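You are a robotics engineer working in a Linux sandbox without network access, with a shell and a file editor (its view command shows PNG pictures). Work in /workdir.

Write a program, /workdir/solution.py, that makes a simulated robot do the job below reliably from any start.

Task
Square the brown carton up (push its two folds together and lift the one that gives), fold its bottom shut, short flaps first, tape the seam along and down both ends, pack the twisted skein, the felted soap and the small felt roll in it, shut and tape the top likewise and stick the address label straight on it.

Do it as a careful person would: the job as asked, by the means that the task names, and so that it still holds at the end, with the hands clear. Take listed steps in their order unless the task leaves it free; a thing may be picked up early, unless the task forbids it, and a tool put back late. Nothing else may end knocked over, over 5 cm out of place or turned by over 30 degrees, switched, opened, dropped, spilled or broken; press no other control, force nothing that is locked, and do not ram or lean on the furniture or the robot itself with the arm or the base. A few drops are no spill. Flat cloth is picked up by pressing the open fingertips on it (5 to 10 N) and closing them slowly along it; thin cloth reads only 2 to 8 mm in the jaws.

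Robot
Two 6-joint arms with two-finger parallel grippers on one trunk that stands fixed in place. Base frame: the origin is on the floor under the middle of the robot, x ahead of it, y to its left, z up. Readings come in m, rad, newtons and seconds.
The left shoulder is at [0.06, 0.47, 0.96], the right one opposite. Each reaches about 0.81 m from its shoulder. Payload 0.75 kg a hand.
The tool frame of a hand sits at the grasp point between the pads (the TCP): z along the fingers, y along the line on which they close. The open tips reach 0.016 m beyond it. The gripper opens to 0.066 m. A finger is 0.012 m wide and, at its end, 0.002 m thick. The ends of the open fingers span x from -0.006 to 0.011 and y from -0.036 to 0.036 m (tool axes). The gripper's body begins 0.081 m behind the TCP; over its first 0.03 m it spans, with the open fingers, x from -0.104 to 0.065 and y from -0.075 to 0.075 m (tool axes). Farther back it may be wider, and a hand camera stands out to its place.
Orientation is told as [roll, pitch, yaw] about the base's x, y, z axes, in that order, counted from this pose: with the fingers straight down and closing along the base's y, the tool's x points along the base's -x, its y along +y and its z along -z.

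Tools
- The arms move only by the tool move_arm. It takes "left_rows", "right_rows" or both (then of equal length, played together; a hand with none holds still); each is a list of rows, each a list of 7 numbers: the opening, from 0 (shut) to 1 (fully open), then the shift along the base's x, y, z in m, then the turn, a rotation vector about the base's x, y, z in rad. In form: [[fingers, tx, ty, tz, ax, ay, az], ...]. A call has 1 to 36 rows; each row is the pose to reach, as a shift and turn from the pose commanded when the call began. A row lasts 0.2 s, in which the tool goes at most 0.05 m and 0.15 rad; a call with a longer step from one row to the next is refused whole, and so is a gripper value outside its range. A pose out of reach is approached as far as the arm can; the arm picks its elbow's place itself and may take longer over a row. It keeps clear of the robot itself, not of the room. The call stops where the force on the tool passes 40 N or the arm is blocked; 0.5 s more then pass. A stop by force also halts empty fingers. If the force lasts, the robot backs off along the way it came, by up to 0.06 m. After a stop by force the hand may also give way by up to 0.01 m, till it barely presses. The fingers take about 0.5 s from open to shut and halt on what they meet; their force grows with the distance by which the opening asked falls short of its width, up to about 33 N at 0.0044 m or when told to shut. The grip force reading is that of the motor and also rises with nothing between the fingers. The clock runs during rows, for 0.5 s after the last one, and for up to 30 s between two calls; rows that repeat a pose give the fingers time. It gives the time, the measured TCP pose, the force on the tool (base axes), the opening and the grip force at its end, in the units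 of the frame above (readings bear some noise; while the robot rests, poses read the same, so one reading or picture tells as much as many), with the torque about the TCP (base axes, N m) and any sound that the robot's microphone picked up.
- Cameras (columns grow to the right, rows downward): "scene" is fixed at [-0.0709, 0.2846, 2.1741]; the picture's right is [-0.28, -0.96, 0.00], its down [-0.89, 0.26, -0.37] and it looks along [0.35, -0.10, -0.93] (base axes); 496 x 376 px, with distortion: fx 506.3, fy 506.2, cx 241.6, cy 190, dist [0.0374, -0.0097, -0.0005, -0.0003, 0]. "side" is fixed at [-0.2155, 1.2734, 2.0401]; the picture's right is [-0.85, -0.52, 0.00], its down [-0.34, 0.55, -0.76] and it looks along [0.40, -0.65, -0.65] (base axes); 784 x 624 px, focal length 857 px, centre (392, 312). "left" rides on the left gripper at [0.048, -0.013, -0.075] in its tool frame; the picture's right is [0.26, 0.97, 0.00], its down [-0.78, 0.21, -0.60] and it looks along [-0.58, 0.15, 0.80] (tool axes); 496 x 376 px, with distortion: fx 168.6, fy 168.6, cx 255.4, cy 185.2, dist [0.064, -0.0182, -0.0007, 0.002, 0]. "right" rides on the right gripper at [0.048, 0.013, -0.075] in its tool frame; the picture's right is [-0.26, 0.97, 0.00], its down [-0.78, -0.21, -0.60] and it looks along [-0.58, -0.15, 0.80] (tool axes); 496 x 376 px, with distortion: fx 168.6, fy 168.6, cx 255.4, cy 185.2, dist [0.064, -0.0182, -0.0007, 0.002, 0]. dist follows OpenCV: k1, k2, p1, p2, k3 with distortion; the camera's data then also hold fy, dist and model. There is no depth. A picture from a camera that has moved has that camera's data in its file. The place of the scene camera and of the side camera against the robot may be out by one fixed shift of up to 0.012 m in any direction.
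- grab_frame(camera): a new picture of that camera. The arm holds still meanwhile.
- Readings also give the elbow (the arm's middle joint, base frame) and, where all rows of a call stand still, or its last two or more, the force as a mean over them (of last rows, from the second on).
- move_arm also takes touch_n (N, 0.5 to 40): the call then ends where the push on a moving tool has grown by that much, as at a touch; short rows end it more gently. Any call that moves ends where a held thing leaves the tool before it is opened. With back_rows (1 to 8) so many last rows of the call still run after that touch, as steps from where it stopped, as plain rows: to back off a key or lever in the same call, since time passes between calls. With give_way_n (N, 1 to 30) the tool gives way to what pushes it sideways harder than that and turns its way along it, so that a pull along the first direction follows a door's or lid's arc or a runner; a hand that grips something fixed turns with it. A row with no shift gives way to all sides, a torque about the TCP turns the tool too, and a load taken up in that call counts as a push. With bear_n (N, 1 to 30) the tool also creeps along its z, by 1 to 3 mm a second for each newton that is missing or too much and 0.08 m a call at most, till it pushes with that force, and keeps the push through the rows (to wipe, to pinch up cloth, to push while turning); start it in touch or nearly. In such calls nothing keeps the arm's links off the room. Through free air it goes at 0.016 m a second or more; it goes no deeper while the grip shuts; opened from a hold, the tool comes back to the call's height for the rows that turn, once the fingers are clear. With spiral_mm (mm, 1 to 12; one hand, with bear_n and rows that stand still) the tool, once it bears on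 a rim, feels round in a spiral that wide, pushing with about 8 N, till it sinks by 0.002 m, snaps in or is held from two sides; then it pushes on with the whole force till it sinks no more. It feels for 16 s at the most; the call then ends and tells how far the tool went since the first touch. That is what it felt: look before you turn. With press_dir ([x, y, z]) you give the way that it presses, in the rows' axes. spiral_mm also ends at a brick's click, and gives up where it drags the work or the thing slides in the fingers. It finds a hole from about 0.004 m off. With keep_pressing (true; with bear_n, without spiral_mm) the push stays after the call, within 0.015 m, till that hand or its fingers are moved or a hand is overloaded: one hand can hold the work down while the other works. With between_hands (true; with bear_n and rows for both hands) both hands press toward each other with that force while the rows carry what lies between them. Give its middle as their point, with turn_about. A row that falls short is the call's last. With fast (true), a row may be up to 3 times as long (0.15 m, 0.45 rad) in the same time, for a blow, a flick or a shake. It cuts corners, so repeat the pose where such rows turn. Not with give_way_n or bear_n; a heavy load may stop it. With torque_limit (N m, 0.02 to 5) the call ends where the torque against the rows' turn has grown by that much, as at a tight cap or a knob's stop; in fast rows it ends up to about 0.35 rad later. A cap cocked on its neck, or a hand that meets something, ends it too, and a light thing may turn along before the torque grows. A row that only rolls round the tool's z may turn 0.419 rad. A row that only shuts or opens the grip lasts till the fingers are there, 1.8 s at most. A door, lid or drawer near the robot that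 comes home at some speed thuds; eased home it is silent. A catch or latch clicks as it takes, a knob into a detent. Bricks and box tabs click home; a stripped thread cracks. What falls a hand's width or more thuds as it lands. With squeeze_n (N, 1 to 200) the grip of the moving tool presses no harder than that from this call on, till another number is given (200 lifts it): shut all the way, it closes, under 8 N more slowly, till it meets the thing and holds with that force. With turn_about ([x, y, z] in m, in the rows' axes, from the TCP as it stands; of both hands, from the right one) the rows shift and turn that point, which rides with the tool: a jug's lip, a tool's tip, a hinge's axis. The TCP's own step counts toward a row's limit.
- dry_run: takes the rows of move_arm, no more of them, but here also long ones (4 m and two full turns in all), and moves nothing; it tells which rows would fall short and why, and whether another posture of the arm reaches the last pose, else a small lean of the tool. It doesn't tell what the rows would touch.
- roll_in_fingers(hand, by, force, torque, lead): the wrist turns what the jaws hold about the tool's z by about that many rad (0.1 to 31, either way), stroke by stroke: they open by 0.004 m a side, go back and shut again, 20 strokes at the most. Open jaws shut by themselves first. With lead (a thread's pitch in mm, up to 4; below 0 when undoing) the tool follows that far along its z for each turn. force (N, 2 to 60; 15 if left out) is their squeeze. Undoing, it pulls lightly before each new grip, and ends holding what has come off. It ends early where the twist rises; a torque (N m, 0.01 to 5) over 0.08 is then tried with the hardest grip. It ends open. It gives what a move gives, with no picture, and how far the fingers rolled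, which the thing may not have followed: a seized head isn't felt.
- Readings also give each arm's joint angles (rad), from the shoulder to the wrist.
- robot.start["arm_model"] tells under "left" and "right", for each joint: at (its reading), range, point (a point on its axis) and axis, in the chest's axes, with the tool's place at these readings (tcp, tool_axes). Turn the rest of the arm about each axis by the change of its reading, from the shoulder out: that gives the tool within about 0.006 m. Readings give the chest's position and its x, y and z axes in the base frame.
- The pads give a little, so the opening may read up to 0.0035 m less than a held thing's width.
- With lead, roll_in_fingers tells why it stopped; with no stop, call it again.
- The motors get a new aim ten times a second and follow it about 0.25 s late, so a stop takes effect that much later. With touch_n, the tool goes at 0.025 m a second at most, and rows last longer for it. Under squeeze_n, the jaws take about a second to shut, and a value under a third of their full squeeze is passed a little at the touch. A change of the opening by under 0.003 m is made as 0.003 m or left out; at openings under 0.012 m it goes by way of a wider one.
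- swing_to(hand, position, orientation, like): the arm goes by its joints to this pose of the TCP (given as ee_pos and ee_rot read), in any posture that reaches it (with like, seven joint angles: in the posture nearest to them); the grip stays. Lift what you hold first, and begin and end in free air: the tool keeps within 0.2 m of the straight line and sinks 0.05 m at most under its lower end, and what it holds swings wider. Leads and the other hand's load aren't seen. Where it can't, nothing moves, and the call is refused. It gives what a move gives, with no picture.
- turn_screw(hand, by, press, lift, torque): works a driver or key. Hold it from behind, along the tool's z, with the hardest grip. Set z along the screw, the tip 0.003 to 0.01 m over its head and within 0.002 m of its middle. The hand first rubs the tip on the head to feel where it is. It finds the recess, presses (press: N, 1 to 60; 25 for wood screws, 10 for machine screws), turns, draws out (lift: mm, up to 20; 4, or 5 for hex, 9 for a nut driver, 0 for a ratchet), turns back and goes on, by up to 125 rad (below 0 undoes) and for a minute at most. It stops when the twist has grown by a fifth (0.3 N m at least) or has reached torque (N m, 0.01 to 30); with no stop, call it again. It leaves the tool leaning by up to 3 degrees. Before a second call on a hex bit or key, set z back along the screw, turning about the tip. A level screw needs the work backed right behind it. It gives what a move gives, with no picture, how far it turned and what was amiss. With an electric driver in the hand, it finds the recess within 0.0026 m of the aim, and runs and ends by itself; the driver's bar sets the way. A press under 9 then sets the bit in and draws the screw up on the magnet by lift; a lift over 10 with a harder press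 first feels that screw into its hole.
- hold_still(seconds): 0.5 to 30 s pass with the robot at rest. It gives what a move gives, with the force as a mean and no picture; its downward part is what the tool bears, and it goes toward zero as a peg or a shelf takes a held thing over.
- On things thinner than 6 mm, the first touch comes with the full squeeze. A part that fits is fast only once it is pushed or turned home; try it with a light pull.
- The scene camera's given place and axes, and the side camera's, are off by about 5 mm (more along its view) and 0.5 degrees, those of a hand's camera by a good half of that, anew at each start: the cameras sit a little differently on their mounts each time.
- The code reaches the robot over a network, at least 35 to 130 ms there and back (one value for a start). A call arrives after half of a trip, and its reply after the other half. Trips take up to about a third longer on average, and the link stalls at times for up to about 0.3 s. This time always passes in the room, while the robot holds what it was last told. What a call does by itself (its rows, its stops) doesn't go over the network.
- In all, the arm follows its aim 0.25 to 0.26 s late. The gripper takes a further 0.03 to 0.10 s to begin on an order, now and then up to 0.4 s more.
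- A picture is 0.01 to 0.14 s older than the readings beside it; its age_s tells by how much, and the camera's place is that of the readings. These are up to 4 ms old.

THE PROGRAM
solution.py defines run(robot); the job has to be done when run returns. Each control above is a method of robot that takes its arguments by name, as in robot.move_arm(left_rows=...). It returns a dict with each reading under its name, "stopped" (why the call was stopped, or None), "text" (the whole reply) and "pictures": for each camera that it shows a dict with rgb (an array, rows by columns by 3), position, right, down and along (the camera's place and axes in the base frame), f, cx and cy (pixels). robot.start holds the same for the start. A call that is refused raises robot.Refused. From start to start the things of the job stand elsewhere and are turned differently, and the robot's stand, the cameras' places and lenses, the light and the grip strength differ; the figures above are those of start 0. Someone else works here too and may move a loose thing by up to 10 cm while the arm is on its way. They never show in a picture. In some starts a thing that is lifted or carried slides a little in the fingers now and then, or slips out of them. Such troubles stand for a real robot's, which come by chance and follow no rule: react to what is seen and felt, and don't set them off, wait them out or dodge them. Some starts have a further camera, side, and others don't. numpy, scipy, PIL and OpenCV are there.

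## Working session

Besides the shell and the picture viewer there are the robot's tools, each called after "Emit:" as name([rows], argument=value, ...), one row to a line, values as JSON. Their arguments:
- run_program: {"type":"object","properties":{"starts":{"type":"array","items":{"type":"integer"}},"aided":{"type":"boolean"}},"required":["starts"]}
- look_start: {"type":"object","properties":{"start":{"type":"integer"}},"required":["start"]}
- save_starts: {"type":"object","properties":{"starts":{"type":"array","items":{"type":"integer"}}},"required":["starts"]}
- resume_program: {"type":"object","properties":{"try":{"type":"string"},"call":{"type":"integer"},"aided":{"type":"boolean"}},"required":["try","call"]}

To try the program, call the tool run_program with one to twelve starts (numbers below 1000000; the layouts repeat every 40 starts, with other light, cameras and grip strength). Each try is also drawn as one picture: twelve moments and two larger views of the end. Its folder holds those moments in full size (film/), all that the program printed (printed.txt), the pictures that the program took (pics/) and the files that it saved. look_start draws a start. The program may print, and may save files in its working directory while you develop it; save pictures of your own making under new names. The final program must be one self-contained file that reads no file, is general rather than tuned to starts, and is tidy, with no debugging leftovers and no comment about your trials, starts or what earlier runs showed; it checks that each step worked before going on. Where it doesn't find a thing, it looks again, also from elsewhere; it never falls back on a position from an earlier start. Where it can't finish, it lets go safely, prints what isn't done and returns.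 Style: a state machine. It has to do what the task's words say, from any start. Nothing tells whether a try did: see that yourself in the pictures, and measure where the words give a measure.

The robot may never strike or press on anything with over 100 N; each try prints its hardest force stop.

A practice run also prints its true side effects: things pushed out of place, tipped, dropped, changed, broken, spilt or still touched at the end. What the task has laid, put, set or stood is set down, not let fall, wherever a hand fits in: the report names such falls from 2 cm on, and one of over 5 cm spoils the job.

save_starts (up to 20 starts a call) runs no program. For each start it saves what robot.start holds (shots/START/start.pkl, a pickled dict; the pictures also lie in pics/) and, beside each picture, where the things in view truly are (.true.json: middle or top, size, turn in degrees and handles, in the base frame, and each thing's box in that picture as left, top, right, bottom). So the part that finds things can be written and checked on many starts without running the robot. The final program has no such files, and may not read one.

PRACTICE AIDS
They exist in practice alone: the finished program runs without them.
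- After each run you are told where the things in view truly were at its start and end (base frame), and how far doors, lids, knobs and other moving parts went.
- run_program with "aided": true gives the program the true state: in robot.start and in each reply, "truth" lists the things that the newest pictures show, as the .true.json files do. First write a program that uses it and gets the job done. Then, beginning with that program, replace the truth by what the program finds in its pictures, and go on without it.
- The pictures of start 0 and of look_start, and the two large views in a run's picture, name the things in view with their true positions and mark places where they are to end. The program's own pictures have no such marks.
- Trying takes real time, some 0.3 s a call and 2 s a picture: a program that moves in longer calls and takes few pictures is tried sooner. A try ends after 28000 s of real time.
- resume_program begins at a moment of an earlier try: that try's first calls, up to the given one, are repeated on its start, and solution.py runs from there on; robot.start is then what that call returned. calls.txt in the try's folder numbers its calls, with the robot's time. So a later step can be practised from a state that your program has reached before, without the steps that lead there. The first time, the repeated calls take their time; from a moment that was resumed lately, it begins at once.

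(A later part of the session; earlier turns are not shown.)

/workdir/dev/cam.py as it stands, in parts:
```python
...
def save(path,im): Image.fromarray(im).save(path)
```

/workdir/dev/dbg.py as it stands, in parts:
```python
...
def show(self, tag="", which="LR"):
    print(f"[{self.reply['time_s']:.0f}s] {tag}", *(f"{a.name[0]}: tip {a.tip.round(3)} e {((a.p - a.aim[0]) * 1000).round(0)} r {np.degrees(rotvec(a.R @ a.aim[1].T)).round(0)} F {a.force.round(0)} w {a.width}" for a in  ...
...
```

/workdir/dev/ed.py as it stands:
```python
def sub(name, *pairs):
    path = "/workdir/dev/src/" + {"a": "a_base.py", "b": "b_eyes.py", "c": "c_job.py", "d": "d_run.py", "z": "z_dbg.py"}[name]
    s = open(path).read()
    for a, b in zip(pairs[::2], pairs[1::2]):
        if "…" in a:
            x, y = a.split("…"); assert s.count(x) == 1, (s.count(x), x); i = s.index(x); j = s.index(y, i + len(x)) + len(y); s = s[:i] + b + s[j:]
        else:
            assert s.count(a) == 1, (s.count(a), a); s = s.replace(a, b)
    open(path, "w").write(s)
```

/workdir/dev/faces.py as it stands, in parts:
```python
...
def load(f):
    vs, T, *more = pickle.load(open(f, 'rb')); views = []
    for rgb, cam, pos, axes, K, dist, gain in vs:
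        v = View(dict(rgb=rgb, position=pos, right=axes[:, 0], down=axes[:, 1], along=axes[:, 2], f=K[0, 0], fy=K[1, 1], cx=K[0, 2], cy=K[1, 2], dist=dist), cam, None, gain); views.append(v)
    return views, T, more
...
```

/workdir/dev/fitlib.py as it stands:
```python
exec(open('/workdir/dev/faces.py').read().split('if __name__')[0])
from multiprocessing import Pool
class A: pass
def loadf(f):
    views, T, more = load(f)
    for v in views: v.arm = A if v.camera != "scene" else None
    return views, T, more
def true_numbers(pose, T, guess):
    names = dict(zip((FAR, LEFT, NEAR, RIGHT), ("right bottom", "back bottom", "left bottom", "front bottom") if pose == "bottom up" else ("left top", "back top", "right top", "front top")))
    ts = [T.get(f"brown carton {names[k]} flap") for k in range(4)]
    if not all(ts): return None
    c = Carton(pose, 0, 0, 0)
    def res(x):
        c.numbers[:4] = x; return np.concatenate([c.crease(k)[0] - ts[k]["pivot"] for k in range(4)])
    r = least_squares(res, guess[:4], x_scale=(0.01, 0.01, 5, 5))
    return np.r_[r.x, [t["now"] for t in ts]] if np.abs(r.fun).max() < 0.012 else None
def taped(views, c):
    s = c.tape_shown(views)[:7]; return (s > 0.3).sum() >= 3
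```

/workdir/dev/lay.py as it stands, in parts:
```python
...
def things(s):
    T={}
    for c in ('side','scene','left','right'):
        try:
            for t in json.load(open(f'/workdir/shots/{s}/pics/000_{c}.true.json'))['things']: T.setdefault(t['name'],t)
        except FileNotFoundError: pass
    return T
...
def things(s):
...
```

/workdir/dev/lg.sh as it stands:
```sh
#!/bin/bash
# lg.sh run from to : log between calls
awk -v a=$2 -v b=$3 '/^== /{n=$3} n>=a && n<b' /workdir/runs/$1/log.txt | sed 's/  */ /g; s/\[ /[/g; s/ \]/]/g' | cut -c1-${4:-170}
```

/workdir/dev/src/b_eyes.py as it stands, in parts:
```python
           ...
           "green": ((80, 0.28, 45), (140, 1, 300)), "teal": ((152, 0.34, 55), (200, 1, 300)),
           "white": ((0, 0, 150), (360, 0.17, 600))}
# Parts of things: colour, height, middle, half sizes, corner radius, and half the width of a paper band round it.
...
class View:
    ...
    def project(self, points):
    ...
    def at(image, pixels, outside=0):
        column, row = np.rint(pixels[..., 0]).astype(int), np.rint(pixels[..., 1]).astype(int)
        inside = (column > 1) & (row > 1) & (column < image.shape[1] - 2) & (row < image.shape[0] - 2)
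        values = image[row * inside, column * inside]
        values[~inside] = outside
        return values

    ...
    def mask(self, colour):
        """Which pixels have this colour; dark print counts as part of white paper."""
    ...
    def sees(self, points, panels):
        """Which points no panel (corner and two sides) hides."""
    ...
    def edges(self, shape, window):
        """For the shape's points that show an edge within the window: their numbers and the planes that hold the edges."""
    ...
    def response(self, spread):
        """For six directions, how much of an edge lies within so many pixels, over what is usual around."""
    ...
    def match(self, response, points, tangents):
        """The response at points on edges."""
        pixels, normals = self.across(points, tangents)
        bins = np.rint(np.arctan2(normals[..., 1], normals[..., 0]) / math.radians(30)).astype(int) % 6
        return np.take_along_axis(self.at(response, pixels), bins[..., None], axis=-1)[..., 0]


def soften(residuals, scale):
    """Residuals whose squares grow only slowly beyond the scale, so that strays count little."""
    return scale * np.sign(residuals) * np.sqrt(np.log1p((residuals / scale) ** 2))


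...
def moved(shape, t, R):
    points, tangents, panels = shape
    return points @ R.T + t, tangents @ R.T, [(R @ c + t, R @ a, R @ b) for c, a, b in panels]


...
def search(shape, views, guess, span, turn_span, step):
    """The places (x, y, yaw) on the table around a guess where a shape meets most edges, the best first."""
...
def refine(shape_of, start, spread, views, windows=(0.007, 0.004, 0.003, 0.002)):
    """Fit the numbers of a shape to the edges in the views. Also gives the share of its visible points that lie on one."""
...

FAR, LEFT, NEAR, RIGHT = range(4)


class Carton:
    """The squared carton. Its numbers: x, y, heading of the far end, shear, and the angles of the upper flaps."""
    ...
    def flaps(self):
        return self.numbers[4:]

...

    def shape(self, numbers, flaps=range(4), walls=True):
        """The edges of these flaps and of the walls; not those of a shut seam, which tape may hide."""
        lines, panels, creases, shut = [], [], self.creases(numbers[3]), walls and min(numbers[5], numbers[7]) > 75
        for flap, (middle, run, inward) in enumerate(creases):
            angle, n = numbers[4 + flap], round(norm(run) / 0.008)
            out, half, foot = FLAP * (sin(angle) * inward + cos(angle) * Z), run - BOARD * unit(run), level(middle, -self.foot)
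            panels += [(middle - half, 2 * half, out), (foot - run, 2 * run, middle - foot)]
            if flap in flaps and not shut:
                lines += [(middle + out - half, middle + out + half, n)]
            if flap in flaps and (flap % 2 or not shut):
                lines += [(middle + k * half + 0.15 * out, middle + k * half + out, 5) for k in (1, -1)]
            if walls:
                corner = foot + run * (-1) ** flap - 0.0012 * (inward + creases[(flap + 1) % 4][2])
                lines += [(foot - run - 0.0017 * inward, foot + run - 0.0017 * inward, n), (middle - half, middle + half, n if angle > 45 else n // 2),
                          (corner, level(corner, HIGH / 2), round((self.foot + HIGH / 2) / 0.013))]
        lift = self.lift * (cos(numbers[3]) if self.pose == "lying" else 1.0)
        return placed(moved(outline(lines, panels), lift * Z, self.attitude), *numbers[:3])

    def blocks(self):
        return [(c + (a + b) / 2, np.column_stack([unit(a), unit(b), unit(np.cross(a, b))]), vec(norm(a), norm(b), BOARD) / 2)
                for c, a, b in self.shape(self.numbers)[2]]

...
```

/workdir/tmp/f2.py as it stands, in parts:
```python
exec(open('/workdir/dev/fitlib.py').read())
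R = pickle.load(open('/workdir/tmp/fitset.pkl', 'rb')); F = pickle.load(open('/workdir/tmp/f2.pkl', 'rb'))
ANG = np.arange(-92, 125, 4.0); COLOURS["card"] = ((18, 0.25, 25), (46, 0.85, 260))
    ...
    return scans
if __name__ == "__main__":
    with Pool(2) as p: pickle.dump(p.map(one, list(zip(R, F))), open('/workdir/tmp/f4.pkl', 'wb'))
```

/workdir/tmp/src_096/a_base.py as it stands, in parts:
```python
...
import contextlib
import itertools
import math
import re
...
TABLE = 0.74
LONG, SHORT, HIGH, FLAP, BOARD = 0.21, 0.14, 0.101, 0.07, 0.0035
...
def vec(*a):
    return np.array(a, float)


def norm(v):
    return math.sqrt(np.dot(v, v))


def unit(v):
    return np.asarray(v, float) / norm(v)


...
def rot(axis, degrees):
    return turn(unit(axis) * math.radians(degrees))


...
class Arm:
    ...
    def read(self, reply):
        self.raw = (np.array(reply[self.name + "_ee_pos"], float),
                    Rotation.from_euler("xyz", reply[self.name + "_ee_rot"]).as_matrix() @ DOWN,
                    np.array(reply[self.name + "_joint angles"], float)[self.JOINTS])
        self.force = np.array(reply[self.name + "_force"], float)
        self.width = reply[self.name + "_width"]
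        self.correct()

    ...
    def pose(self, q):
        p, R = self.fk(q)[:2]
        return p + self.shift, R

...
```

```bash
cd /workdir; cat > tmp/e.py <<'E'
exec(open('dev/ed.py').read())
sub("b", '''    def fit(self, views, span, doubt):…        return np.array([max(contrast(view, *place) for view in views) for place in spots])
''', '''    def flap_angle(self, numbers, flap, views):
        """The angle at which a flap meets most of the edges that the rest of the carton does not account for."""
        points, tangents, panels = self.shape(numbers, {FAR, LEFT, NEAR, RIGHT} - {flap})
        angles = np.arange(-88, 93, 4.0) if flap % 2 else np.arange(-28, 121, 4.0)
        shapes = [self.shape(np.where(np.arange(8) == 4 + flap, angle, numbers), [flap], False) for angle in angles]
        scores = -np.minimum(0.04 * np.abs(angles - numbers[4 + flap]), 1.2)
        for view in views:
            spread = int(np.clip(0.0035 * view.K[0, 0] / norm(view.position - panels[2 * flap][0]), 1, 4))
            dashes = view.project(points[:, None] + tangents[:, None] * vec([-0.012], [0.012]))[view.sees(points, panels)]
            fresh = cv2.polylines(1 - view.robot, np.rint(dashes[dashes.min(axis=(1, 2)) > -900]).astype(np.int32), False, 0, 2 * spread + 2)
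            for k, (edge, along, hiding) in enumerate(shapes):
                gain = (view.match(view.response(spread), edge, along) - 0.25) * view.at(fresh, view.project(edge)) * view.sees(edge, hiding)
                scores[k] += (1 if view.arm else 2) * (gain[:-10].sum() + gain[-10:].sum() / 2)
        return angles[scores.argmax()]

    def fit(self, views, span, flaps=False):
        """Its numbers within a span of its place, on request with the flaps' angles sought anew; and how well they show."""
        fits, body = [], moved(self.shape(np.r_[0, 0, 0, self.numbers[3:]]), -TABLE * Z, np.eye(3))
        for peak in search(body, views, self.numbers[:3], span, 8 + 220 * span, 0.006 if span < 0.05 else 0.012) if span else [self.numbers[:3]]:
            numbers = refine(self.shape, np.r_[peak, self.numbers[3:]], (0.02, 0.02, 8, 15) + (1,) * 4, views, (0.012, 0.008))[0]
            if flaps and (Carton(self.pose, *numbers[:3]).tape_shown(views)[:7] > 0.3).sum() >= 4:
                numbers[4:] = 90
            elif flaps:
                for flap in (LEFT, RIGHT, FAR, NEAR):
                    numbers[4 + flap] = self.flap_angle(numbers, flap, views)
            fits.append(refine(self.shape, numbers, (0.02, 0.02, 8, 10) + (8,) * 4, views, (0.005, 0.003, 0.002)))
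        return max(fits, key=lambda fit: fit[1])

    def tape_shown(self, views):
        """Along the seam, then on the end walls: how much more orange the middle is than the card beside it."""
        end, axes = LONG / 2 + 0.004, rot(Z, self.yaw)
        spots = [(vec(x, 0, 0), Z) for x in np.linspace(-0.09, 0.09, 7)] + [(vec(k * end, 0, -z), k * X) for k in (1, -1) for z in (0.016, 0.03)]

        def contrast(view, point, normal):
            pixels = view.project(self.top + (point + np.outer((-0.008, 0, 0.008, -0.055, -0.045, 0.045, 0.055), Y)) @ axes.T)
            clear, orange = view.clear(pixels), view.at(view.log, pixels) @ vec(1, 0, -1)
            if unit(view.position - self.top - axes @ point) @ axes @ normal < (0.15 if view.arm else 0.35) or not (clear[1] and clear[3:].any()):
                return -math.inf
            return np.median(orange[:3]) - np.median(orange[3:][clear[3:]])

        return np.array([max(contrast(view, *place) for view in views) for place in spots])


def find_carton(cartons, views, flaps, widest):
    """Of the poses that the carton may be in, the one that shows best: its numbers, how well they show, and that pose."""
    fits = []
    for span in (0.0, 0.03, widest):
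        fits = [max(fits + [(*carton.fit(views, span, flaps), carton) for carton in cartons], key=lambda fit: fit[1])]
        if fits[0][1] > 0.78:
            break
    return fits[0]
''')
E
python3 tmp/e.py
cat > tmp/f5.py <<'E'
exec(open('/workdir/dev/fitlib.py').read()); np.set_printoptions(precision=2)
R = pickle.load(open('/workdir/tmp/fitset.pkl', 'rb'))
def dist(a, b): return norm(a[:2] - b[:2]) + 0.1 * abs(math.radians(a[2] - b[2]))
def one(r):
    f, more, t, tp = r; views, T, _ = loadf(f); c = Carton(more[0], 0, 0, 0); c.numbers = more[1].copy(); c.flaps[:] = np.minimum(c.flaps, 110)
    t0 = time.process_time(); n, share, _ = find_carton([c], views, True, 0.13); c.numbers = t
    return n, share, time.process_time() - t0, np.sort(c.tape_shown(views)[:7])
if __name__ == "__main__":
    with Pool(2) as p: O = p.map(one, R)
    print(np.percentile([o[1] for o in O], (0, 1, 5, 20, 50)), np.percentile([o[2] for o in O], (50, 90, 100)))
    print("open", np.max([o[3] for r, o in zip(R, O) if not r[3]], 0), "taped", np.percentile([np.maximum(o[3], -1) for r, o in zip(R, O) if r[3]], 0, axis=0))
    for r, (n, share, *_) in zip(R, O):
        t = r[2]; hid = max(t[5], t[7]) > 45; bad = [k for k in range(4) if abs(n[4 + k] - t[4 + k]) > 12 and min(n[4 + k], t[4 + k]) < 82 and not (hid and k % 2 == 0)]
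        if dist(n, t) > 0.008 or bad or abs(n[3] - t[3]) > 4: print(r[0][14:-4].replace('start', '').replace('fit', ''), r[1][0][:3], f"{dist(n, t) * 1000:.0f} q{share:.2f}", r[1][1][4:].round().astype(int), n[3:].round().astype(int), t[3:].round().astype(int))
E
export OMP_NUM_THREADS=1 OPENBLAS_NUM_THREADS=1; time python3 tmp/f5.py | sed 's/  */ /g'
```

```text
[0.48 0.53 0.6 0.77 0.82] [0.57 3.5 3.83]
open [0.1 0.15 0.17 0.18 0.28 0.62 0.65] taped [-0.29 -0.28 -0.27 -0.22 0.44 0.51 0.54]
068_22/093 bot 34 q0.60 [ 92 2 100 4] [ -7 -3 3 58 -27] [-23 0 -3 57 -33]
068_22/097 bot 313 q0.54 [ 92 2 100 4] [-9 19 3 1 -3] [-23 0 -3 57 -33]
068_22/101 bot 42 q0.60 [ 92 2 100 4] [ -7 9 -1 4 -27] [-23 0 -3 57 -33]
068_22/108 bot 141 q0.50 [ 92 2 100 4] [-9 87 14 84 -4] [-22 0 -18 60 -35]
068_22/112 bot 200 q0.52 [ 92 2 100 4] [ -5 103 3 5 -2] [-22 0 -18 60 -35]
068_22/116 bot 239 q0.54 [ 92 2 100 4] [ -4 3 6 -12 1] [-22 0 -18 60 -35]
068_22/126 bot 205 q0.72 [90 90 90 90] [ -5 5 -83 90 92] [ -3 90 -13 36 -18]
069_22/079 bot 118 q0.69 [92 -2 98 3] [ 1 13 10 -27 1] [-39 8 -13 19 -11]
069_22/083 bot 100 q0.62 [92 -2 98 3] [ -6 14 -55 24 -4] [-39 8 -13 19 -11]
069_22/087 bot 43 q0.64 [92 -2 98 3] [ 6 -1 -2 3 5] [-39 8 -13 19 -11]
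070_22/089 bot 31 q0.66 [92 -2 98 3] [ -4 -3 5 122 0] [-39 9 -13 20 -12]
070_22/093 bot 50 q0.52 [92 -2 98 3] [ -4 -3 7 102 -6] [-39 9 -13 20 -12]
070_22/097 bot 116 q0.63 [92 -2 98 3] [ -1 7 5 -20 55] [-39 9 -13 20 -12]
071_22/077 bot 68 q0.61 [54 -2 54 3] [ -4 4 9 16 -16] [-23 1 -1 1 -1]
071_22/081 bot 234 q0.48 [54 -2 54 3] [-2 51 2 9 1] [-23 1 -1 1 -1]
071_22/085 bot 327 q0.56 [54 -2 54 3] [ 2 -4 90 0 -13] [-23 1 -1 1 -1]
072_22/099 bot 24 q0.70 [92 6 98 4] [-9 -3 11 7 7] [-24 8 -1 0 5]
072_22/103 bot 28 q0.76 [92 6 98 4] [ -8 -14 9 22 1] [-24 9 -1 0 5]
075_0/116 bot 8 q0.83 [92 1 98 -1] [ -3 117 0 6 -2] [ -3 111 -1 1 0]
076_0/109 bot 8 q0.85 [95 0 -2 -3] [-4 95 0 0 1] [-2 95 0 1 0]
077_0/143 bot 9 q0.79 [90 90 90 90] [ -1 100 91 20 93] [-2 95 90 90 90]
086_0/190 on 8 q0.78 [0 0 0 0] [ 1 6 3 -9 -1] [0 0 1 0 0]
090_0/369 upr 8 q0.81 [ 84 1 100 1] [ 3 85 2 106 0] [ 2 82 0 106 0]
092_0/322 upr 9 q0.84 [ 95 -6 100 1] [ 4 97 0 102 -9] [ 2 94 -2 102 -7]
092_0/413 upr 8 q0.76 [90 79 90 79] [ 3 87 47 117 3] [ 3 94 90 90 90]
094_1/110 bot 2 q0.80 [100 1 2 0] [-2 98 -1 4 13] [-2 98 -1 1 0]
094_6/075 bot 8 q0.82 [0 0 0 0] [-11 1 3 8 1] [-16 0 -1 0 0]
094_6/108 bot 3 q0.76 [45 2 5 0] [ 2 41 2 6 -1] [-1 13 -1 0 0]
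098_2/136 bot 197 q0.56 [94 0 3 -6] [ 0 58 -22 0 -3] [-3 93 -1 0 -5]
098_2/149 bot 10 q0.81 [ 94 -2 100 -4] [-2 89 -1 11 0] [-2 93 -1 2 -1]
098_2/173 bot 13 q0.68 [ 6 -1 2 -6] [-6 87 -3 2 -8] [-2 93 -1 2 -3]
098_2/200 bot 189 q0.56 [114 2 0 -6] [ -4 61 -17 -2 -10] [ -3 113 -1 1 -5]
098_2/248 bot 5 q0.70 [109 0 102 90] [ -2 108 1 104 77] [ -2 98 -1 105 91]
098_2/495 upr 208 q0.59 [ 3 -9 -2 -6] [-1 -8 12 -6 0] [ 2 0 -9 0 -6]
098_2/547 upr 213 q0.58 [83 -5 2 -6] [ 4 12 11 -13 -8] [ 2 81 -9 0 -5]
098_2/670 upr 3 q0.79 [90 90 90 90] [ 0 28 41 93 4] [ 0 90 90 90 90]
098_2/683 upr 3 q0.78 [90 87 90 88] [ 0 28 41 92 4] [ 0 90 90 90 90]
098_4/420 upr 2 q0.79 [ 1 -33 88 -39] [ 2 1 -33 -18 -41] [ 3 0 -32 1 -39]
098_5/184 bot 136 q0.58 [101 0 -1 -6] [-1 98 -1 4 4] [ -3 109 -1 0 -4]
098_5/193 bot 10 q0.76 [107 1 100 -6] [ -3 110 0 2 1] [ -3 108 -1 2 -1]
098_5/267 bot 11 q0.79 [179 0 100 -3] [ -3 108 -3 13 2] [ -3 104 -1 6 -1]
098_5/312 bot 8 q0.82 [102 2 100 -4] [-3 84 -2 11 1] [ -2 102 -1 6 -1]
098_5/363 bot 120 q0.57 [99 -1 5 -6] [-3 9 -1 6 5] [ -3 111 -1 6 -5]
098_6/082 bot 9 q0.79 [12 -2 -2 7] [-17 7 0 1 3] [-17 0 -1 0 0]
098_6/147 bot 154 q0.56 [103 1 4 -6] [ -5 21 -23 -1 -57] [ -3 107 -1 0 -4]
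098_6/156 bot 9 q0.77 [ 99 2 100 -7] [-1 84 5 6 -1] [ -3 106 -1 2 -1]
098_6/160 bot 15 q0.74 [ 99 2 100 -7] [ 2 86 0 19 -3] [ -3 106 -1 2 -1]
098_6/174 bot 8 q0.80 [102 7 99 -3] [ 0 112 3 9 -2] [ -3 105 -1 2 -1]
098_6/215 bot 115 q0.55 [101 1 1 -6] [ 2 21 -85 -7 -5] [ -3 110 -1 1 -4]
098_6/260 bot 18 q0.60 [11 -1 2 -6] [ 2 19 -6 -5 -8] [ -3 107 -1 1 -2]
098_6/291 bot 185 q0.64 [112 2 0 -6] [ 5 21 -45 10 -8] [ -3 113 -1 1 -4]
098_6/300 bot 9 q0.75 [106 2 100 -12] [-1 84 4 9 -3] [ -3 112 -1 2 -1]
098_6/322 bot 5 q0.86 [117 0 2 -1] [ 1 105 1 1 0] [ -3 112 -1 2 -1]
098_6/511 bot 11 q0.76 [90 90 90 90] [-3 90 90 90 89] [ 0 100 90 90 90]
098_6/536 bot 8 q0.74 [90 90 90 90] [-3 90 91 90 90] [ 1 100 90 90 90]
098_6/570 bot 10 q0.76 [90 90 90 90] [-4 90 90 90 89] [ 0 100 90 90 90]
099_5/184 bot 192 q0.57 [101 0 -1 -6] [-3 58 3 -1 -7] [ -3 109 -1 0 -5]
099_5/211 bot 1 q0.73 [103 -2 105 90] [-1 97 66 17 91] [ 0 95 -1 103 91]
real	3m57.112s
user	7m14.902s
sys	0m3.433s
```

```bash
cd /workdir; cat > tmp/e.py <<'E'
exec(open('dev/ed.py').read())
sub("b", '''        scores = -np.minimum(0.04 * np.abs(angles - numbers[4 + flap]), 1.2)
''', '''        scores = np.zeros(len(angles))
''', '''            for k, (edge, along, hiding) in enumerate(shapes):…        return angles[scores.argmax()]
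''', '''            foreign = (1 - view.robot) * (1 - view.mask("card"))
            for k, (edge, along, hiding) in enumerate(shapes):
                gain = (view.match(view.response(spread), edge, along) - 0.25) * view.at(fresh, view.project(edge)) * view.sees(edge, hiding)
                face = (edge + edge.mean(axis=0)) / 2
                loss = view.at(foreign, view.project(face))[view.sees(face, hiding)].sum()
                scores[k] += (1 if view.arm else 2) * (gain[:-10].sum() + gain[-10:].sum() / 2 - 0.25 * loss)
        if flap % 2 and numbers[8 - flap] > 75:
            scores[-1] = max(0.0, scores[-1])
        return angles[np.argmax(scores - np.minimum(0.04 * np.abs(angles - numbers[4 + flap]), 1.5))]
''', '''    def fit(self, views, span, flaps=False):
        """Its numbers within a span of its place, on request with the flaps' angles sought anew; and how well they show."""''',
'''    def fit(self, views, span, flaps=()):
        """Its numbers within a span of its place, with the angles of these flaps sought anew; and how well they show."""''',
'''            elif flaps:
                for flap in (LEFT, RIGHT, FAR, NEAR):''', '''            else:
                for flap in flaps:''',
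'''           "white": ((0, 0, 150), (360, 0.17, 600))}''', '''           "white": ((0, 0, 150), (360, 0.17, 600)), "card": ((18, 0.25, 25), (46, 0.85, 260))}''',
"FAR, LEFT, NEAR, RIGHT = range(4)\n", "FAR, LEFT, NEAR, RIGHT = range(4)\nFLAPS = LEFT, RIGHT, FAR, NEAR\n",
"{FAR, LEFT, NEAR, RIGHT} - {flap}", "set(FLAPS) - {flap}", "flaps=range(4), walls", "flaps=FLAPS, walls",
"np.arange(-88, 93, 4.0)", "np.arange(-90, 91, 4.0)")
E
python3 tmp/e.py; sed -i 's/views, True, 0.13/views, FLAPS, 0.13/; s/^def dist/R = [r for r in R if abs(r[1][1][2] - r[2][2]) < 30 and abs(r[2][3]) < 20]\ndef dist/; s/dist(n, t) > 0.008/dist(n, t) > 0.01/' tmp/f5.py
export OMP_NUM_THREADS=1 OPENBLAS_NUM_THREADS=1; time python3 tmp/f5.py | sed 's/  */ /g'
```

```text
multiprocessing.pool.RemoteTraceback: 
"""
Traceback (most recent call last):
  File "/workdir/tmp/f5.py", line 7, in one
    t0 = time.process_time(); n, share, _ = find_carton([c], views, FLAPS, 0.13); c.numbers = t
                                            ~~~~~~~~~~~^^^^^^^^^^^^^^^^^^^^^^^^^
  File "<string>", line 389, in find_carton
  File "<string>", line 367, in fit
  File "<string>", line 208, in refine
  File "<string>", line 208, in <lambda>
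  File "<string>", line 206, in gaps
IndexError: index 205 is out of bounds for axis 0 with size 205
"""

The above exception was the direct cause of the following exception:

Traceback (most recent call last):
  File "/workdir/tmp/f5.py", line 10, in <module>
    with Pool(2) as p: O = p.map(one, R)
                           ~~~~~^^^^^^^^
IndexError: index 205 is out of bounds for axis 0 with size 205

real	4m44.230s
user	8m12.328s
sys	0m3.366s
```

```bash
cd /workdir; cat > tmp/e.py <<'E'
exec(open('dev/ed.py').read())
sub("b", '''        """The edges of these flaps and of the walls; not those of a shut seam, which tape may hide."""
        lines, panels, creases, shut = [], [], self.creases(numbers[3]), walls and min(numbers[5], numbers[7]) > 75
''', '''        """The edges of these flaps and of the walls."""
        lines, panels, creases = [], [], self.creases(numbers[3])
''', '''            if flap in flaps and not shut:
''', '''            if flap in flaps:
''', '''            if flap in flaps and (flap % 2 or not shut):
''', "", "n if angle > 45 else n // 2", "n // 2 + 2",
'''    def blocks(self):
        return [(c +''', '''    def looks(self, numbers):
        """What gives its shape near these numbers: shut, it shows no flaps, for tape may hide the seam."""
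        return functools.partial(self.shape, flaps=FLAPS if min(numbers[5], numbers[7]) < 75 else ())

    def blocks(self):
        return [(c +''',
"moved(self.shape(np.r_[0, 0, 0,", "moved(self.looks(self.numbers)(np.r_[0, 0, 0,",
"refine(self.shape, np.r_[peak", "refine(self.looks(self.numbers), np.r_[peak", "refine(self.shape, numbers,", "refine(self.looks(numbers), numbers,")
sub("a", "import itertools\n", "import functools\nimport itertools\n")
E
python3 tmp/e.py
export OMP_NUM_THREADS=1 OPENBLAS_NUM_THREADS=1; time python3 tmp/f5.py 2>&1 | sed 's/  */ /g' | tail -40
```

```text
[0.67 0.68 0.7 0.78 0.82] [0.89 5.37 6. ]
open [0.1 0.15 0.17 0.18 0.28 0.62 0.65] taped [-0.29 -0.28 -0.27 -0.22 0.44 0.51 0.54]
094_1/129 bot 3 q0.81 [90 90 90 90] [-2 91 66 10 92] [ 0 93 90 90 90]
094_3/328 upr 5 q0.79 [90 90 90 90] [ 0 96 78 24 90] [ 3 102 90 93 91]
094_4/159 bot 4 q0.78 [90 90 90 90] [ -3 110 96 5 0] [-3 94 -1 1 1]
094_5/129 bot 4 q0.79 [90 90 90 90] [-1 91 67 45 92] [-2 93 90 90 90]
094_6/075 bot 7 q0.81 [0 0 0 0] [-11 1 3 8 1] [-16 0 -1 0 0]
094_6/086 bot 10 q0.80 [2 3 7 0] [-17 -7 3 12 -3] [-14 0 -1 0 0]
094_6/108 bot 3 q0.76 [45 2 5 0] [ 1 33 3 7 0] [-1 13 -1 0 0]
094_6/141 bot 9 q0.74 [ 83 -1 100 5] [-1 98 -4 81 3] [ -2 92 -1 102 0]
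098_2/209 bot 3 q0.80 [110 -2 100 -4] [-4 30 -1 6 -1] [ -3 113 -1 4 -1]
098_2/248 bot 6 q0.68 [109 0 102 90] [ -2 108 2 104 78] [ -2 98 -1 105 91]
098_2/251 bot 6 q0.69 [109 0 102 90] [ -1 109 1 104 78] [ -2 98 -1 105 91]
098_4/173 bot 3 q0.73 [104 1 106 90] [ -4 97 0 105 68] [ -2 94 0 105 91]
098_4/176 bot 3 q0.74 [104 1 106 90] [ -4 97 0 105 68] [ -2 94 0 105 91]
098_4/420 upr 2 q0.79 [ 1 -33 88 -39] [ 2 1 -34 -18 -40] [ 3 0 -32 1 -39]
098_5/308 bot 7 q0.77 [102 2 100 -4] [-4 81 -1 9 1] [ -2 102 -1 6 -1]
098_5/378 bot 4 q0.74 [105 1 103 90] [ 0 102 69 18 92] [ 0 100 -1 103 91]
098_6/160 bot 14 q0.73 [ 99 2 100 -7] [ 1 86 1 18 -2] [ -3 106 -1 2 -1]
098_6/304 bot 12 q0.74 [106 2 100 -12] [ 0 78 1 17 -4] [ -3 112 -1 2 -1]
098_6/308 bot 7 q0.76 [106 2 100 -12] [-1 81 4 9 -3] [ -3 112 -1 2 -1]
098_6/322 bot 5 q0.86 [117 0 2 -1] [ 1 106 1 1 -1] [ -3 112 -1 2 -1]
098_6/433 bot 6 q0.68 [90 90 90 90] [-4 90 90 90 90] [ 0 100 90 90 90]
098_6/437 bot 6 q0.80 [90 90 90 90] [-5 90 90 90 90] [ 0 100 90 90 90]
098_6/472 bot 4 q0.70 [90 90 90 90] [-4 90 90 90 90] [ 0 100 90 90 90]
098_6/507 bot 11 q0.69 [90 90 90 90] [ 0 90 90 90 90] [ 0 100 90 90 90]
098_6/511 bot 11 q0.72 [90 90 90 90] [-4 90 90 90 90] [ 0 100 90 90 90]
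098_6/536 bot 10 q0.67 [90 90 90 90] [-4 90 90 90 90] [ 1 100 90 90 90]
098_6/570 bot 12 q0.74 [90 90 90 90] [-4 90 90 90 90] [ 0 100 90 90 90]
099_5/218 bot 9 q0.73 [90 90 90 90] [-2 91 67 90 92] [ 0 95 90 90 90]
real	4m52.158s
user	8m54.873s
sys	0m3.445s
```

```bash
cd /workdir; cat > tmp/e.py <<'E'
exec(open('dev/ed.py').read())
sub("b", '''def refine(shape_of, start, spread, views, windows=(0.007, 0.004, 0.003, 0.002)):…    return start + y * spread, share
''', '''def refine(shape_of, start, spread, views, windows=(0.007, 0.004, 0.003, 0.002), play=0.0):
    """Fit the numbers of a shape to the edges in the views, whose cameras may be out of place by some play.

    Also gives the share of its visible points that lie on an edge.
    """
    y, share = np.zeros(len(start) + 3 * len(views) * bool(play)), 0.0

    def split(y):
        shifts = play * y[len(start):].reshape(-1, 3) if play else np.zeros((len(views), 3))
        return start + y[:len(start)] * spread, shifts

    def gaps(y):
        numbers, shifts = split(y)
        points = shape_of(numbers)[0]
        return np.concatenate([view.gaps(points[which] + shift, planes) for view, shift, (which, planes, _) in zip(views, shifts, found)])

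    for window in windows:
        shape = shape_of(split(y)[0])
        found = [view.edges(moved(shape, shift, np.eye(3)), window) for view, shift in zip(views, split(y)[1])]
        y = least_squares(lambda y: np.r_[soften(gaps(y), 1.5), 2 * y], y, max_nfev=5).x
        share = (np.abs(gaps(y)) < 1.5).sum() / (sum(f[2] for f in found) + 20)
    return split(y)[0], share
''')
E
python3 tmp/e.py
cat > tmp/f6.py <<'E'
exec(open('/workdir/dev/fitlib.py').read()); np.set_printoptions(precision=2)
R = [r for r in pickle.load(open('/workdir/tmp/fitset.pkl', 'rb')) if abs(r[2][3]) < 20][::2]
def one(r):
    f, more, t, tp = r; views, T, _ = loadf(f); c = Carton(more[0], 0, 0, 0); out = []; rng = np.random.default_rng(int(f[-7:-4]))
    s = refine(c.looks(t), t + rng.normal(0, 1, 8) * (0.004, 0.004, 2, 3, 3, 3, 3, 3), (0.02, 0.02, 8, 15) + (1,) * 4, views, (0.012, 0.008))[0]
    w = refine(c.looks(t), t + (0.03, 0.02, 20, 0, 0, 0, 0, 0), (0.02, 0.02, 8, 15) + (1,) * 4, views, (0.012, 0.008))[0]
    for play, win in ((0, (0.005, 0.003, 0.002)), (0.002, (0.005, 0.003, 0.002)), (0.004, (0.005, 0.003, 0.002)), (0.002, (0.008, 0.005, 0.003, 0.002)), (0.001, (0.008, 0.005, 0.003, 0.002))):
        n, share = refine(c.looks(t), s, (0.02, 0.02, 8, 10) + (8,) * 4, views, win, play)
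        m, bad = refine(c.looks(t), w, (0.02, 0.02, 8, 10) + (8,) * 4, views, win, play)
        out.append([1000 * norm((n - t)[:2]), *np.abs(n - t)[[2, 3, 5, 7]], -share, bad * (norm((m - t)[:2]) + abs(m - t)[2] / 500 > 0.02)])
    return out
if __name__ == "__main__":
    with Pool(2) as p: O = np.array(p.map(one, R))
    for q in (50, 90, 99): print(np.percentile(O, q, axis=0))
E
export OMP_NUM_THREADS=1 OPENBLAS_NUM_THREADS=1; time python3 tmp/f6.py 2>&1 | sed 's/  */ /g' | tail -40
```

```text
[[ 2.9 0.48 1.18 1.28 1.12 -0.81 0.45]
 [ 2.99 0.41 0.9 0.84 1.03 -0.84 0.46]
 [ 3.04 0.38 0.87 0.91 0.96 -0.84 0.46]
 [ 3.01 0.35 0.8 0.91 0.93 -0.84 0.47]
 [ 3.13 0.35 0.96 1.15 1.06 -0.83 0.46]]
[[ 5.73 1.33 3.04 3.18 2.94 -0.71 0.51]
 [ 5.79 1.31 2.72 2.96 3.03 -0.75 0.52]
 [ 5.67 1.13 2.61 2.86 3.03 -0.76 0.53]
 [ 5.96 1.14 2.48 3. 3.26 -0.76 0.54]
 [ 6.02 1.28 2.83 3.2 3.07 -0.74 0.54]]
[[ 7.53 2.64 7.38 5.94 6.23 -0.61 0.56]
 [ 7.68 2.09 7.01 6.26 6.21 -0.66 0.57]
 [ 7.8 2.06 6.57 6.23 6.62 -0.67 0.59]
 [ 7.64 1.87 6.95 6.8 6.79 -0.69 0.59]
 [ 7.5 2.07 7.36 6.62 6.61 -0.67 0.58]]
real	2m13.260s
user	4m7.458s
sys	0m0.441s
```

```bash
cd /workdir; grep -h "FAR" runs/098_start5/log.txt runs/099_start5/log.txt | cut -c1-260 | head -4; dev/lg.sh 099_start5 268 290 200 | head -30; ls runs/099_start5 | grep -v -e pkl -e key
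```

```text
  FAR right hand  row 2 (row 2: the arm would meet the robot's body; short by 0.005 m and 0.0 rad)
  FAR right hand  row 1 (row 1: the arm would meet the robot's body; short by 0.009 m and 0.0 rad)
  FAR right hand  row 2 (row 2: the arm would meet the robot's body; short by 0.006 m and 0.0 rad)
  FAR right hand  row 1 (row 1: the arm would meet the robot's body; short by 0.008 m and 0.0 rad)
== tip_over 268
 choose left [45.0, 7.0] [0.2 0.6 1.9 -1.7 -1.6 -0.1] 0.85
 [269 439s travel:503] l [0.299 0.202 1.019] e[-1 1 -4] r1 F[-3 4 -1] w0.0461
 [270 flip left] None
 [271 444s travel:508] l [0.373 0.18 0.92] e[0 1 0] r0 F[-6 1 2] w0.0461
 choose right [30.0, 7.0] [1.2 0.3 2.5 0.2 -1.1 -0.6] 1.01
 [272 449s travel:503] r [0.409 -0.213 1.259] e[-1 0 3] r0 F[4 1 4] w0.0467
 [273 flip right] None
 [274 453s travel:508] r [0.263 -0.042 0.921] e[0 0 0] r0 F[0 1 2] w0.0467
 fit 277 bottom up 0.362 0.045 -25 sh-0 q0.65 1,-1,-0@90/95 1,-1,-0@87/90 -0,-1,-0@90/90 0,-1,-0@89/90 1s
 fit 277 bottom up 0.361 0.052 -21 sh-1 q0.57 5,15,-0@90/95 -5,9,-0@90/90 -4,-2,-0@90/90 5,4,-0@92/90 1s
 FAR right hand row 2 (row 2: the arm would meet the robot's body; short by 0.006 m and 0.0 rad)
 [278 455s tip_over:1691] l [0.361 0.157 0.871] e[-1 1 1] r0 F[-4 2 2] w0.0461 r [0.271 -0.023 0.876] e[-3 -3 6] r0 F[-2 -3 4] w0.0467
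 FAR right hand row 1 (row 1: the arm would meet the robot's body; short by 0.01 m and 0.0 rad)
 [279 456s tip_over:1694] l [0.358 0.15 0.87] e[8 16 -1] r0 F[3 -1 -2] w0.0461 r [0.272 -0.022 0.876] e[-14 -24 6] r0 F[-2 -3 4] w0.0467
 [280 461s tip_over:1694] l [0.382 0.141 0.911] e[11 17 -3] r4 F[0 0 2] w0.0461 r [0.338 -0.038 0.917] e[-34 -14 2] r3 F[-6 -2 4] w0.0467
 [281 464s tip_over:1694] l [0.397 0.185 0.889] e[25 31 -6] r4 F[6 -2 -5] w0.0461 r [0.356 -0.082 0.895] e[-16 -28 -1] r1 F[5 3 -6] w0.0467
 [282 465s tip_over:1694] l [0.397 0.205 0.959] e[25 32 -6] r4 F[6 -1 -3] w0.0461 r [0.356 -0.103 0.965] e[-16 -29 -1] r1 F[5 3 -4] w0.0467
 [283 469s travel:503] l [0.561 0.292 1.014] e[26 31 -6] r3 F[5 -1 -3] w0.0661
 [284 flip left] None
 [285 474s travel:503] r [0.485 -0.137 1.019] e[-16 -28 0] r1 F[1 -1 -3] w0.0655
 [286 flip right] None
 [287 478s travel:508] l [0.312 0.236 1.018] e[-1 1 1] r0 F[4 -3 -1] w0.0661 r [0.312 -0.134 1.017] e[-2 0 0] r0 F[0 0 -4] w0.0655
 fit 290 on end 0.373 0.060 -15 sh-1 q0.55 ? ? ? ? 1s
 fit 290 bottom up 0.363 0.046 -26 sh1 q0.77 2,-1,-0@86/95 2,-0,-0@79/90 2,1,-0@90/90 2,-0,-0@80/90 1s
calls.txt
film
film.png
log.txt
pics
printed.txt
solution.py
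```

```bash
cd /workdir; grep -rh "out of reach" runs/*/printed.txt runs/*/log.txt runs/*/calls.txt 2>/dev/null | cut -c1-420 | head -3; grep -h "FAR" runs/*/log.txt | sed 's/[0-9.]\+/N/g' | sort | uniq -c | sort -rn | head; cat tmp/s1.py; python3 - <<'E'
import sys; sys.path.insert(0,'/workdir/dev'); import lay
for s in range(40):
    T=lay.things(s); g=T.get('teal tape gun'); l=T.get('address label'); c=T['brown carton']
    print(s, f"{T['leaflet']['centre'][0]-0.385:.2f}" if 'leaflet' in T else '?', g and f"g{g['centre'][0]:.2f},{g['centre'][1]:.2f},{g['yaw']:.0f}", l and f"l{l['centre'][0]:.2f},{l['centre'][1]:.2f}", end='; ')
E
```

```text
right hand: [0.39  0.031 0.875] is out of reach
right hand: [0.389 0.035 0.872] is out of reach
right hand: [0.388 0.039 0.869] is out of reach
     16   FAR right hand  row N (row N: the arm would meet the robot's body; short by N m and N rad)
      2   FAR right hand  row N (row N: the arm can't take that pose from this posture; short by N m and N rad)
      2   FAR left hand  row N (row N: the arm would meet the robot's body; short by N m and N rad)
      2     way = selfNpinch(selfNR, FAR, options, onward)
exec(open('/workdir/dev/sim.py').read())
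n = 0
for s in range(40):
  for pose in ("bottom up", "upright"):
    job = make(s)
    if 'gun' not in job.places: continue
    job.carton = Carton(pose, 0, 0, 0); job.carton = Carton(pose, *job.taping_berth()); job.carton.flaps[:] = 90
    job.watch(job.L, job.R); job.hands.travel({job.L: tip_at(job.carton.top - 0.07 * heading(job.carton.yaw), lean(job.carton.yaw, 35))}); WIDTH[0] = 0.022; OUT.clear()
    job.take_gun(); TILT[0] = 56; job.right_gun(); TILT[0] = min(range(20, 46, 5), key=lambda t: job.seat_cost(gun_seat(t))); job.right_gun(); job.tape(); job.put_gun()
    if any('!' in o or 'flip' in o for o in OUT) or s == 0:
        n += 1
        if n < 14: print(s, pose[0], job.carton.numbers[:2], job.places['gun'], *[o for o in OUT if o[0] != 'l'][:7])
print(n)
0 0.32 g0.53,-0.20,-3 l0.50,-0.39; 1 0.30 g0.49,-0.24,6 l0.49,-0.41; 2 0.25 g0.48,-0.31,-6 l0.54,-0.49; 3 0.20 g0.45,-0.23,23 l0.30,-0.44; 4 0.25 None l0.45,-0.31; 5 0.25 g0.54,-0.13,11 l0.50,-0.31; 6 0.35 None l0.55,-0.41; 7 0.25 g0.42,-0.28,-4 l0.54,-0.46; 8 0.33 g0.51,-0.27,3 l0.56,-0.43; 9 0.28 g0.47,-0.24,-3 l0.45,-0.46; 10 0.28 g0.52,-0.21,11 l0.56,-0.44; 11 0.34 g0.55,-0.17,16 l0.62,-0.39; 12 0.27 g0.51,-0.25,-5 l0.56,-0.43; 13 0.33 g0.59,-0.13,9 l0.60,-0.33; 14 0.30 g0.49,-0.14,6 l0.49,-0.31; 15 0.23 g0.50,-0.35,-6 l0.38,-0.54; 16 0.25 None l0.45,-0.51; 17 0.28 g0.49,-0.35,14 l0.59,-0.53; 18 0.25 g0.44,-0.14,6 l0.45,-0.31; 19 0.29 g0.49,-0.31,4 l0.54,-0.53; 20 0.28 g0.50,-0.26,-3 l0.41,-0.42; 21 0.35 g0.60,-0.22,20 l0.57,-0.43; 22 0.25 g0.44,-0.14,6 l0.45,-0.31; 23 0.35 g0.55,-0.25,31 l0.65,-0.48; 24 0.23 g0.42,-0.18,1 l0.37,-0.40; 25 0.34 g0.57,-0.18,17 l0.49,-0.38; 26 ? None l0.50,-0.32; 27 0.28 g0.50,-0.23,-6 l0.55,-0.44; 28 0.30 None l0.51,-0.53; 29 0.25 g0.44,-0.19,6 l0.45,-0.36; 30 0.30 None l0.47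,-0.41; 31 0.34 g0.59,-0.26,4 l0.63,-0.47; 32 0.30 None l0.49,-0.41; 33 0.23 g0.45,-0.34,7 l0.37,-0.54; 34 0.35 g0.54,-0.24,6 l0.55,-0.41; 35 0.25 g0.44,-0.19,6 l0.45,-0.36; 36 0.27 g0.46,-0.28,0 l0.48,-0.42; 37 ? None l0.49,-0.52; 38 0.30 g0.53,-0.35,-1 l0.51,-0.55; 39 0.24 g0.51,-0.27,10 l0.36,-0.47; 
```

```bash
cd /workdir; dev/lg.sh 098_start6 441 462 190 | head -30; grep -n "spot gun" runs/098_start6/log.txt | tail -3; sed -n 447,453p runs/098_start6/calls.txt | cut -c1-200; ls runs/098_start6/spot*; python3 - <<'E'
exec(open('/workdir/dev/fitlib.py').read())
for f in sorted(glob.glob('/workdir/runs/098_start6/spot*.pkl')):
    v,T,m=load(f); print(f[-11:], T.get('teal tape gun'))
    if int(f[-7:-4])>470: break
Image.fromarray(np.hstack([x.rgb for x in v[-2:]])).save('/workdir/tmp/a.png')
E
```

```text
== take_gun 441
 choose right [30.0, 0.0] [0.5 0.2 1.9 -0.4 0.6 -2.4] 0.45
 [442 696s travel:508] r [0.49 -0.262 0.884] e[0 1 -1] r0 F[7 3 -2] w0.066
 spot gun [0.53 -0.241 6.167] 0.78 err [-8. 3.] -1
 [445 698s take_gun:1562] r [0.489 -0.263 0.796] e[-1 0 1] r0 F[-1 0 2] w0.066
 [446 699s take_gun:1563] r [0.489 -0.262 0.755] e[-1 1 0] r1 F[-2 0 2] w0.066
 [447 701s jaws:379] r [0.49 -0.262 0.754] e[1 1 -1] r0 F[-1 -1 4] w0.0217
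 [448 704s take_gun:1569] r [0.49 -0.264 0.882] e[0 -1 -4] r1 F[2 2 -9] w0.0217
== right_gun 448
 held 54 roller [0.115 0.033 0.156] q0.82
 choose right [0.04, -70.0] [0.3 0.2 1.2 0.7 1.5 -0.7] 0.14
 [450 711s travel:508] r [0.467 -0.208 1.113] e[-1 2 0] r1 F[-8 -2 -8] w0.0217
 STOP 451 in row 7 (right hand): the held thing left the tool; the commanded pose is now the
 TROUBLE stopped in row 7 (right hand): the held thing left the tool; the commanded pose is now the measured one
 [451 713s right_gun:1586] r [0.476 -0.197 1.058] e[0 0 0] r0 F[-2 0 -1] w0.0
 heard thud
 ^ raised in right_gun:1586
== recover 451
 [452 715s jaws:379] r [0.475 -0.197 1.058] e[0 0 0] r0 F[0 0 0] w0.0658
 [453 716s let_go:1393] r [0.476 -0.22 1.098] e[2 1 -12] r1 F[2 2 -3] w0.0658
 [454 716s free_hands:1104] r [0.476 -0.22 1.099] e[1 1 -10] r1 F[1 0 -3] w0.0658
 [455 719s jaws:379] l [0.352 0.012 0.929] e[-3 -11 14] r2 F[1 -3 -4] w0.066
 [456 720s let_go:1393] l [0.335 0.017 0.998] e[-3 -16 29] r4 F[1 0 -4] w0.066
 [457 722s free_hands:1104] l [0.335 0.015 1.089] e[-2 -18 31] r4 F[0 -1 -3] w0.066
== inspect 457
 [458 726s travel:508] l [0.356 0.136 1.061] e[-2 -15 31] r4 F[6 -5 2] w0.066 r [0.358 -0.217 1.022] e[0 1 -7] r1 F[6 2 2] w0.0658
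 fit 461 bottom up 0.420 -0.011 -29 sh1 q0.72 -2,-5,-0@12/100 0,-3,-0@32/90 0,-1,-0@86/90 -1,-3,-0@53/90 1s
== fold_left 461
 [462 731s travel:508] l [0.368 0.036 1.02] e[-1 -7 17] r2 F[-4 5 -1] w0.066
 [463 735s fold_left:1539] l [0.345 0.017 0.913] e[-12 -5 -1] r1 F[-3 -2 18] w0.0526
482:  spot gun [  0.465  -0.155 -36.243] 0.49 err [-78.   8.] -43
533:  spot gun [  0.466  -0.155 -35.892] 0.48 err [-77.   8.] -43
565:  spot gun [  0.465  -0.156 -36.262] 0.50 err [-78.   7.] -43
447 701.2 s move_arm
448 703.5 s move_arm
449 703.6 s grab_frame
450 711.0 s move_arm
451 713.4 s move_arm
452 714.8 s move_arm
453 715.8 s move_arm
runs/098_start6/spot361.pkl
runs/098_start6/spot444.pkl
runs/098_start6/spot479.pkl
runs/098_start6/spot484.pkl
runs/098_start6/spot488.pkl
runs/098_start6/spot543.pkl
runs/098_start6/spot577.pkl
spot361.pkl {'name': 'teal tape gun', 'centre': [0.539, -0.243, 0.769], 'size': [0.307, 0.125, 0.058], 'yaw': 6.0, 'tilt': 0, 'foot_top_z': [0.74, 0.798], 'handles': [[0.447, -0.27, 0.769]], 'n': 361}
spot444.pkl {'name': 'teal tape gun', 'centre': [0.538, -0.244, 0.769], 'size': [0.307, 0.125, 0.058], 'yaw': 7.0, 'tilt': 0, 'foot_top_z': [0.74, 0.798], 'handles': [[0.447, -0.272, 0.769]], 'n': 444}
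spot479.pkl {'name': 'teal tape gun', 'centre': [0.543, -0.163, 0.769], 'size': [0.307, 0.125, 0.058], 'yaw': -173.0, 'tilt': 0, 'foot_top_z': [0.74, 0.798], 'handles': [[0.634, -0.135, 0.769]], 'n': 479}
```

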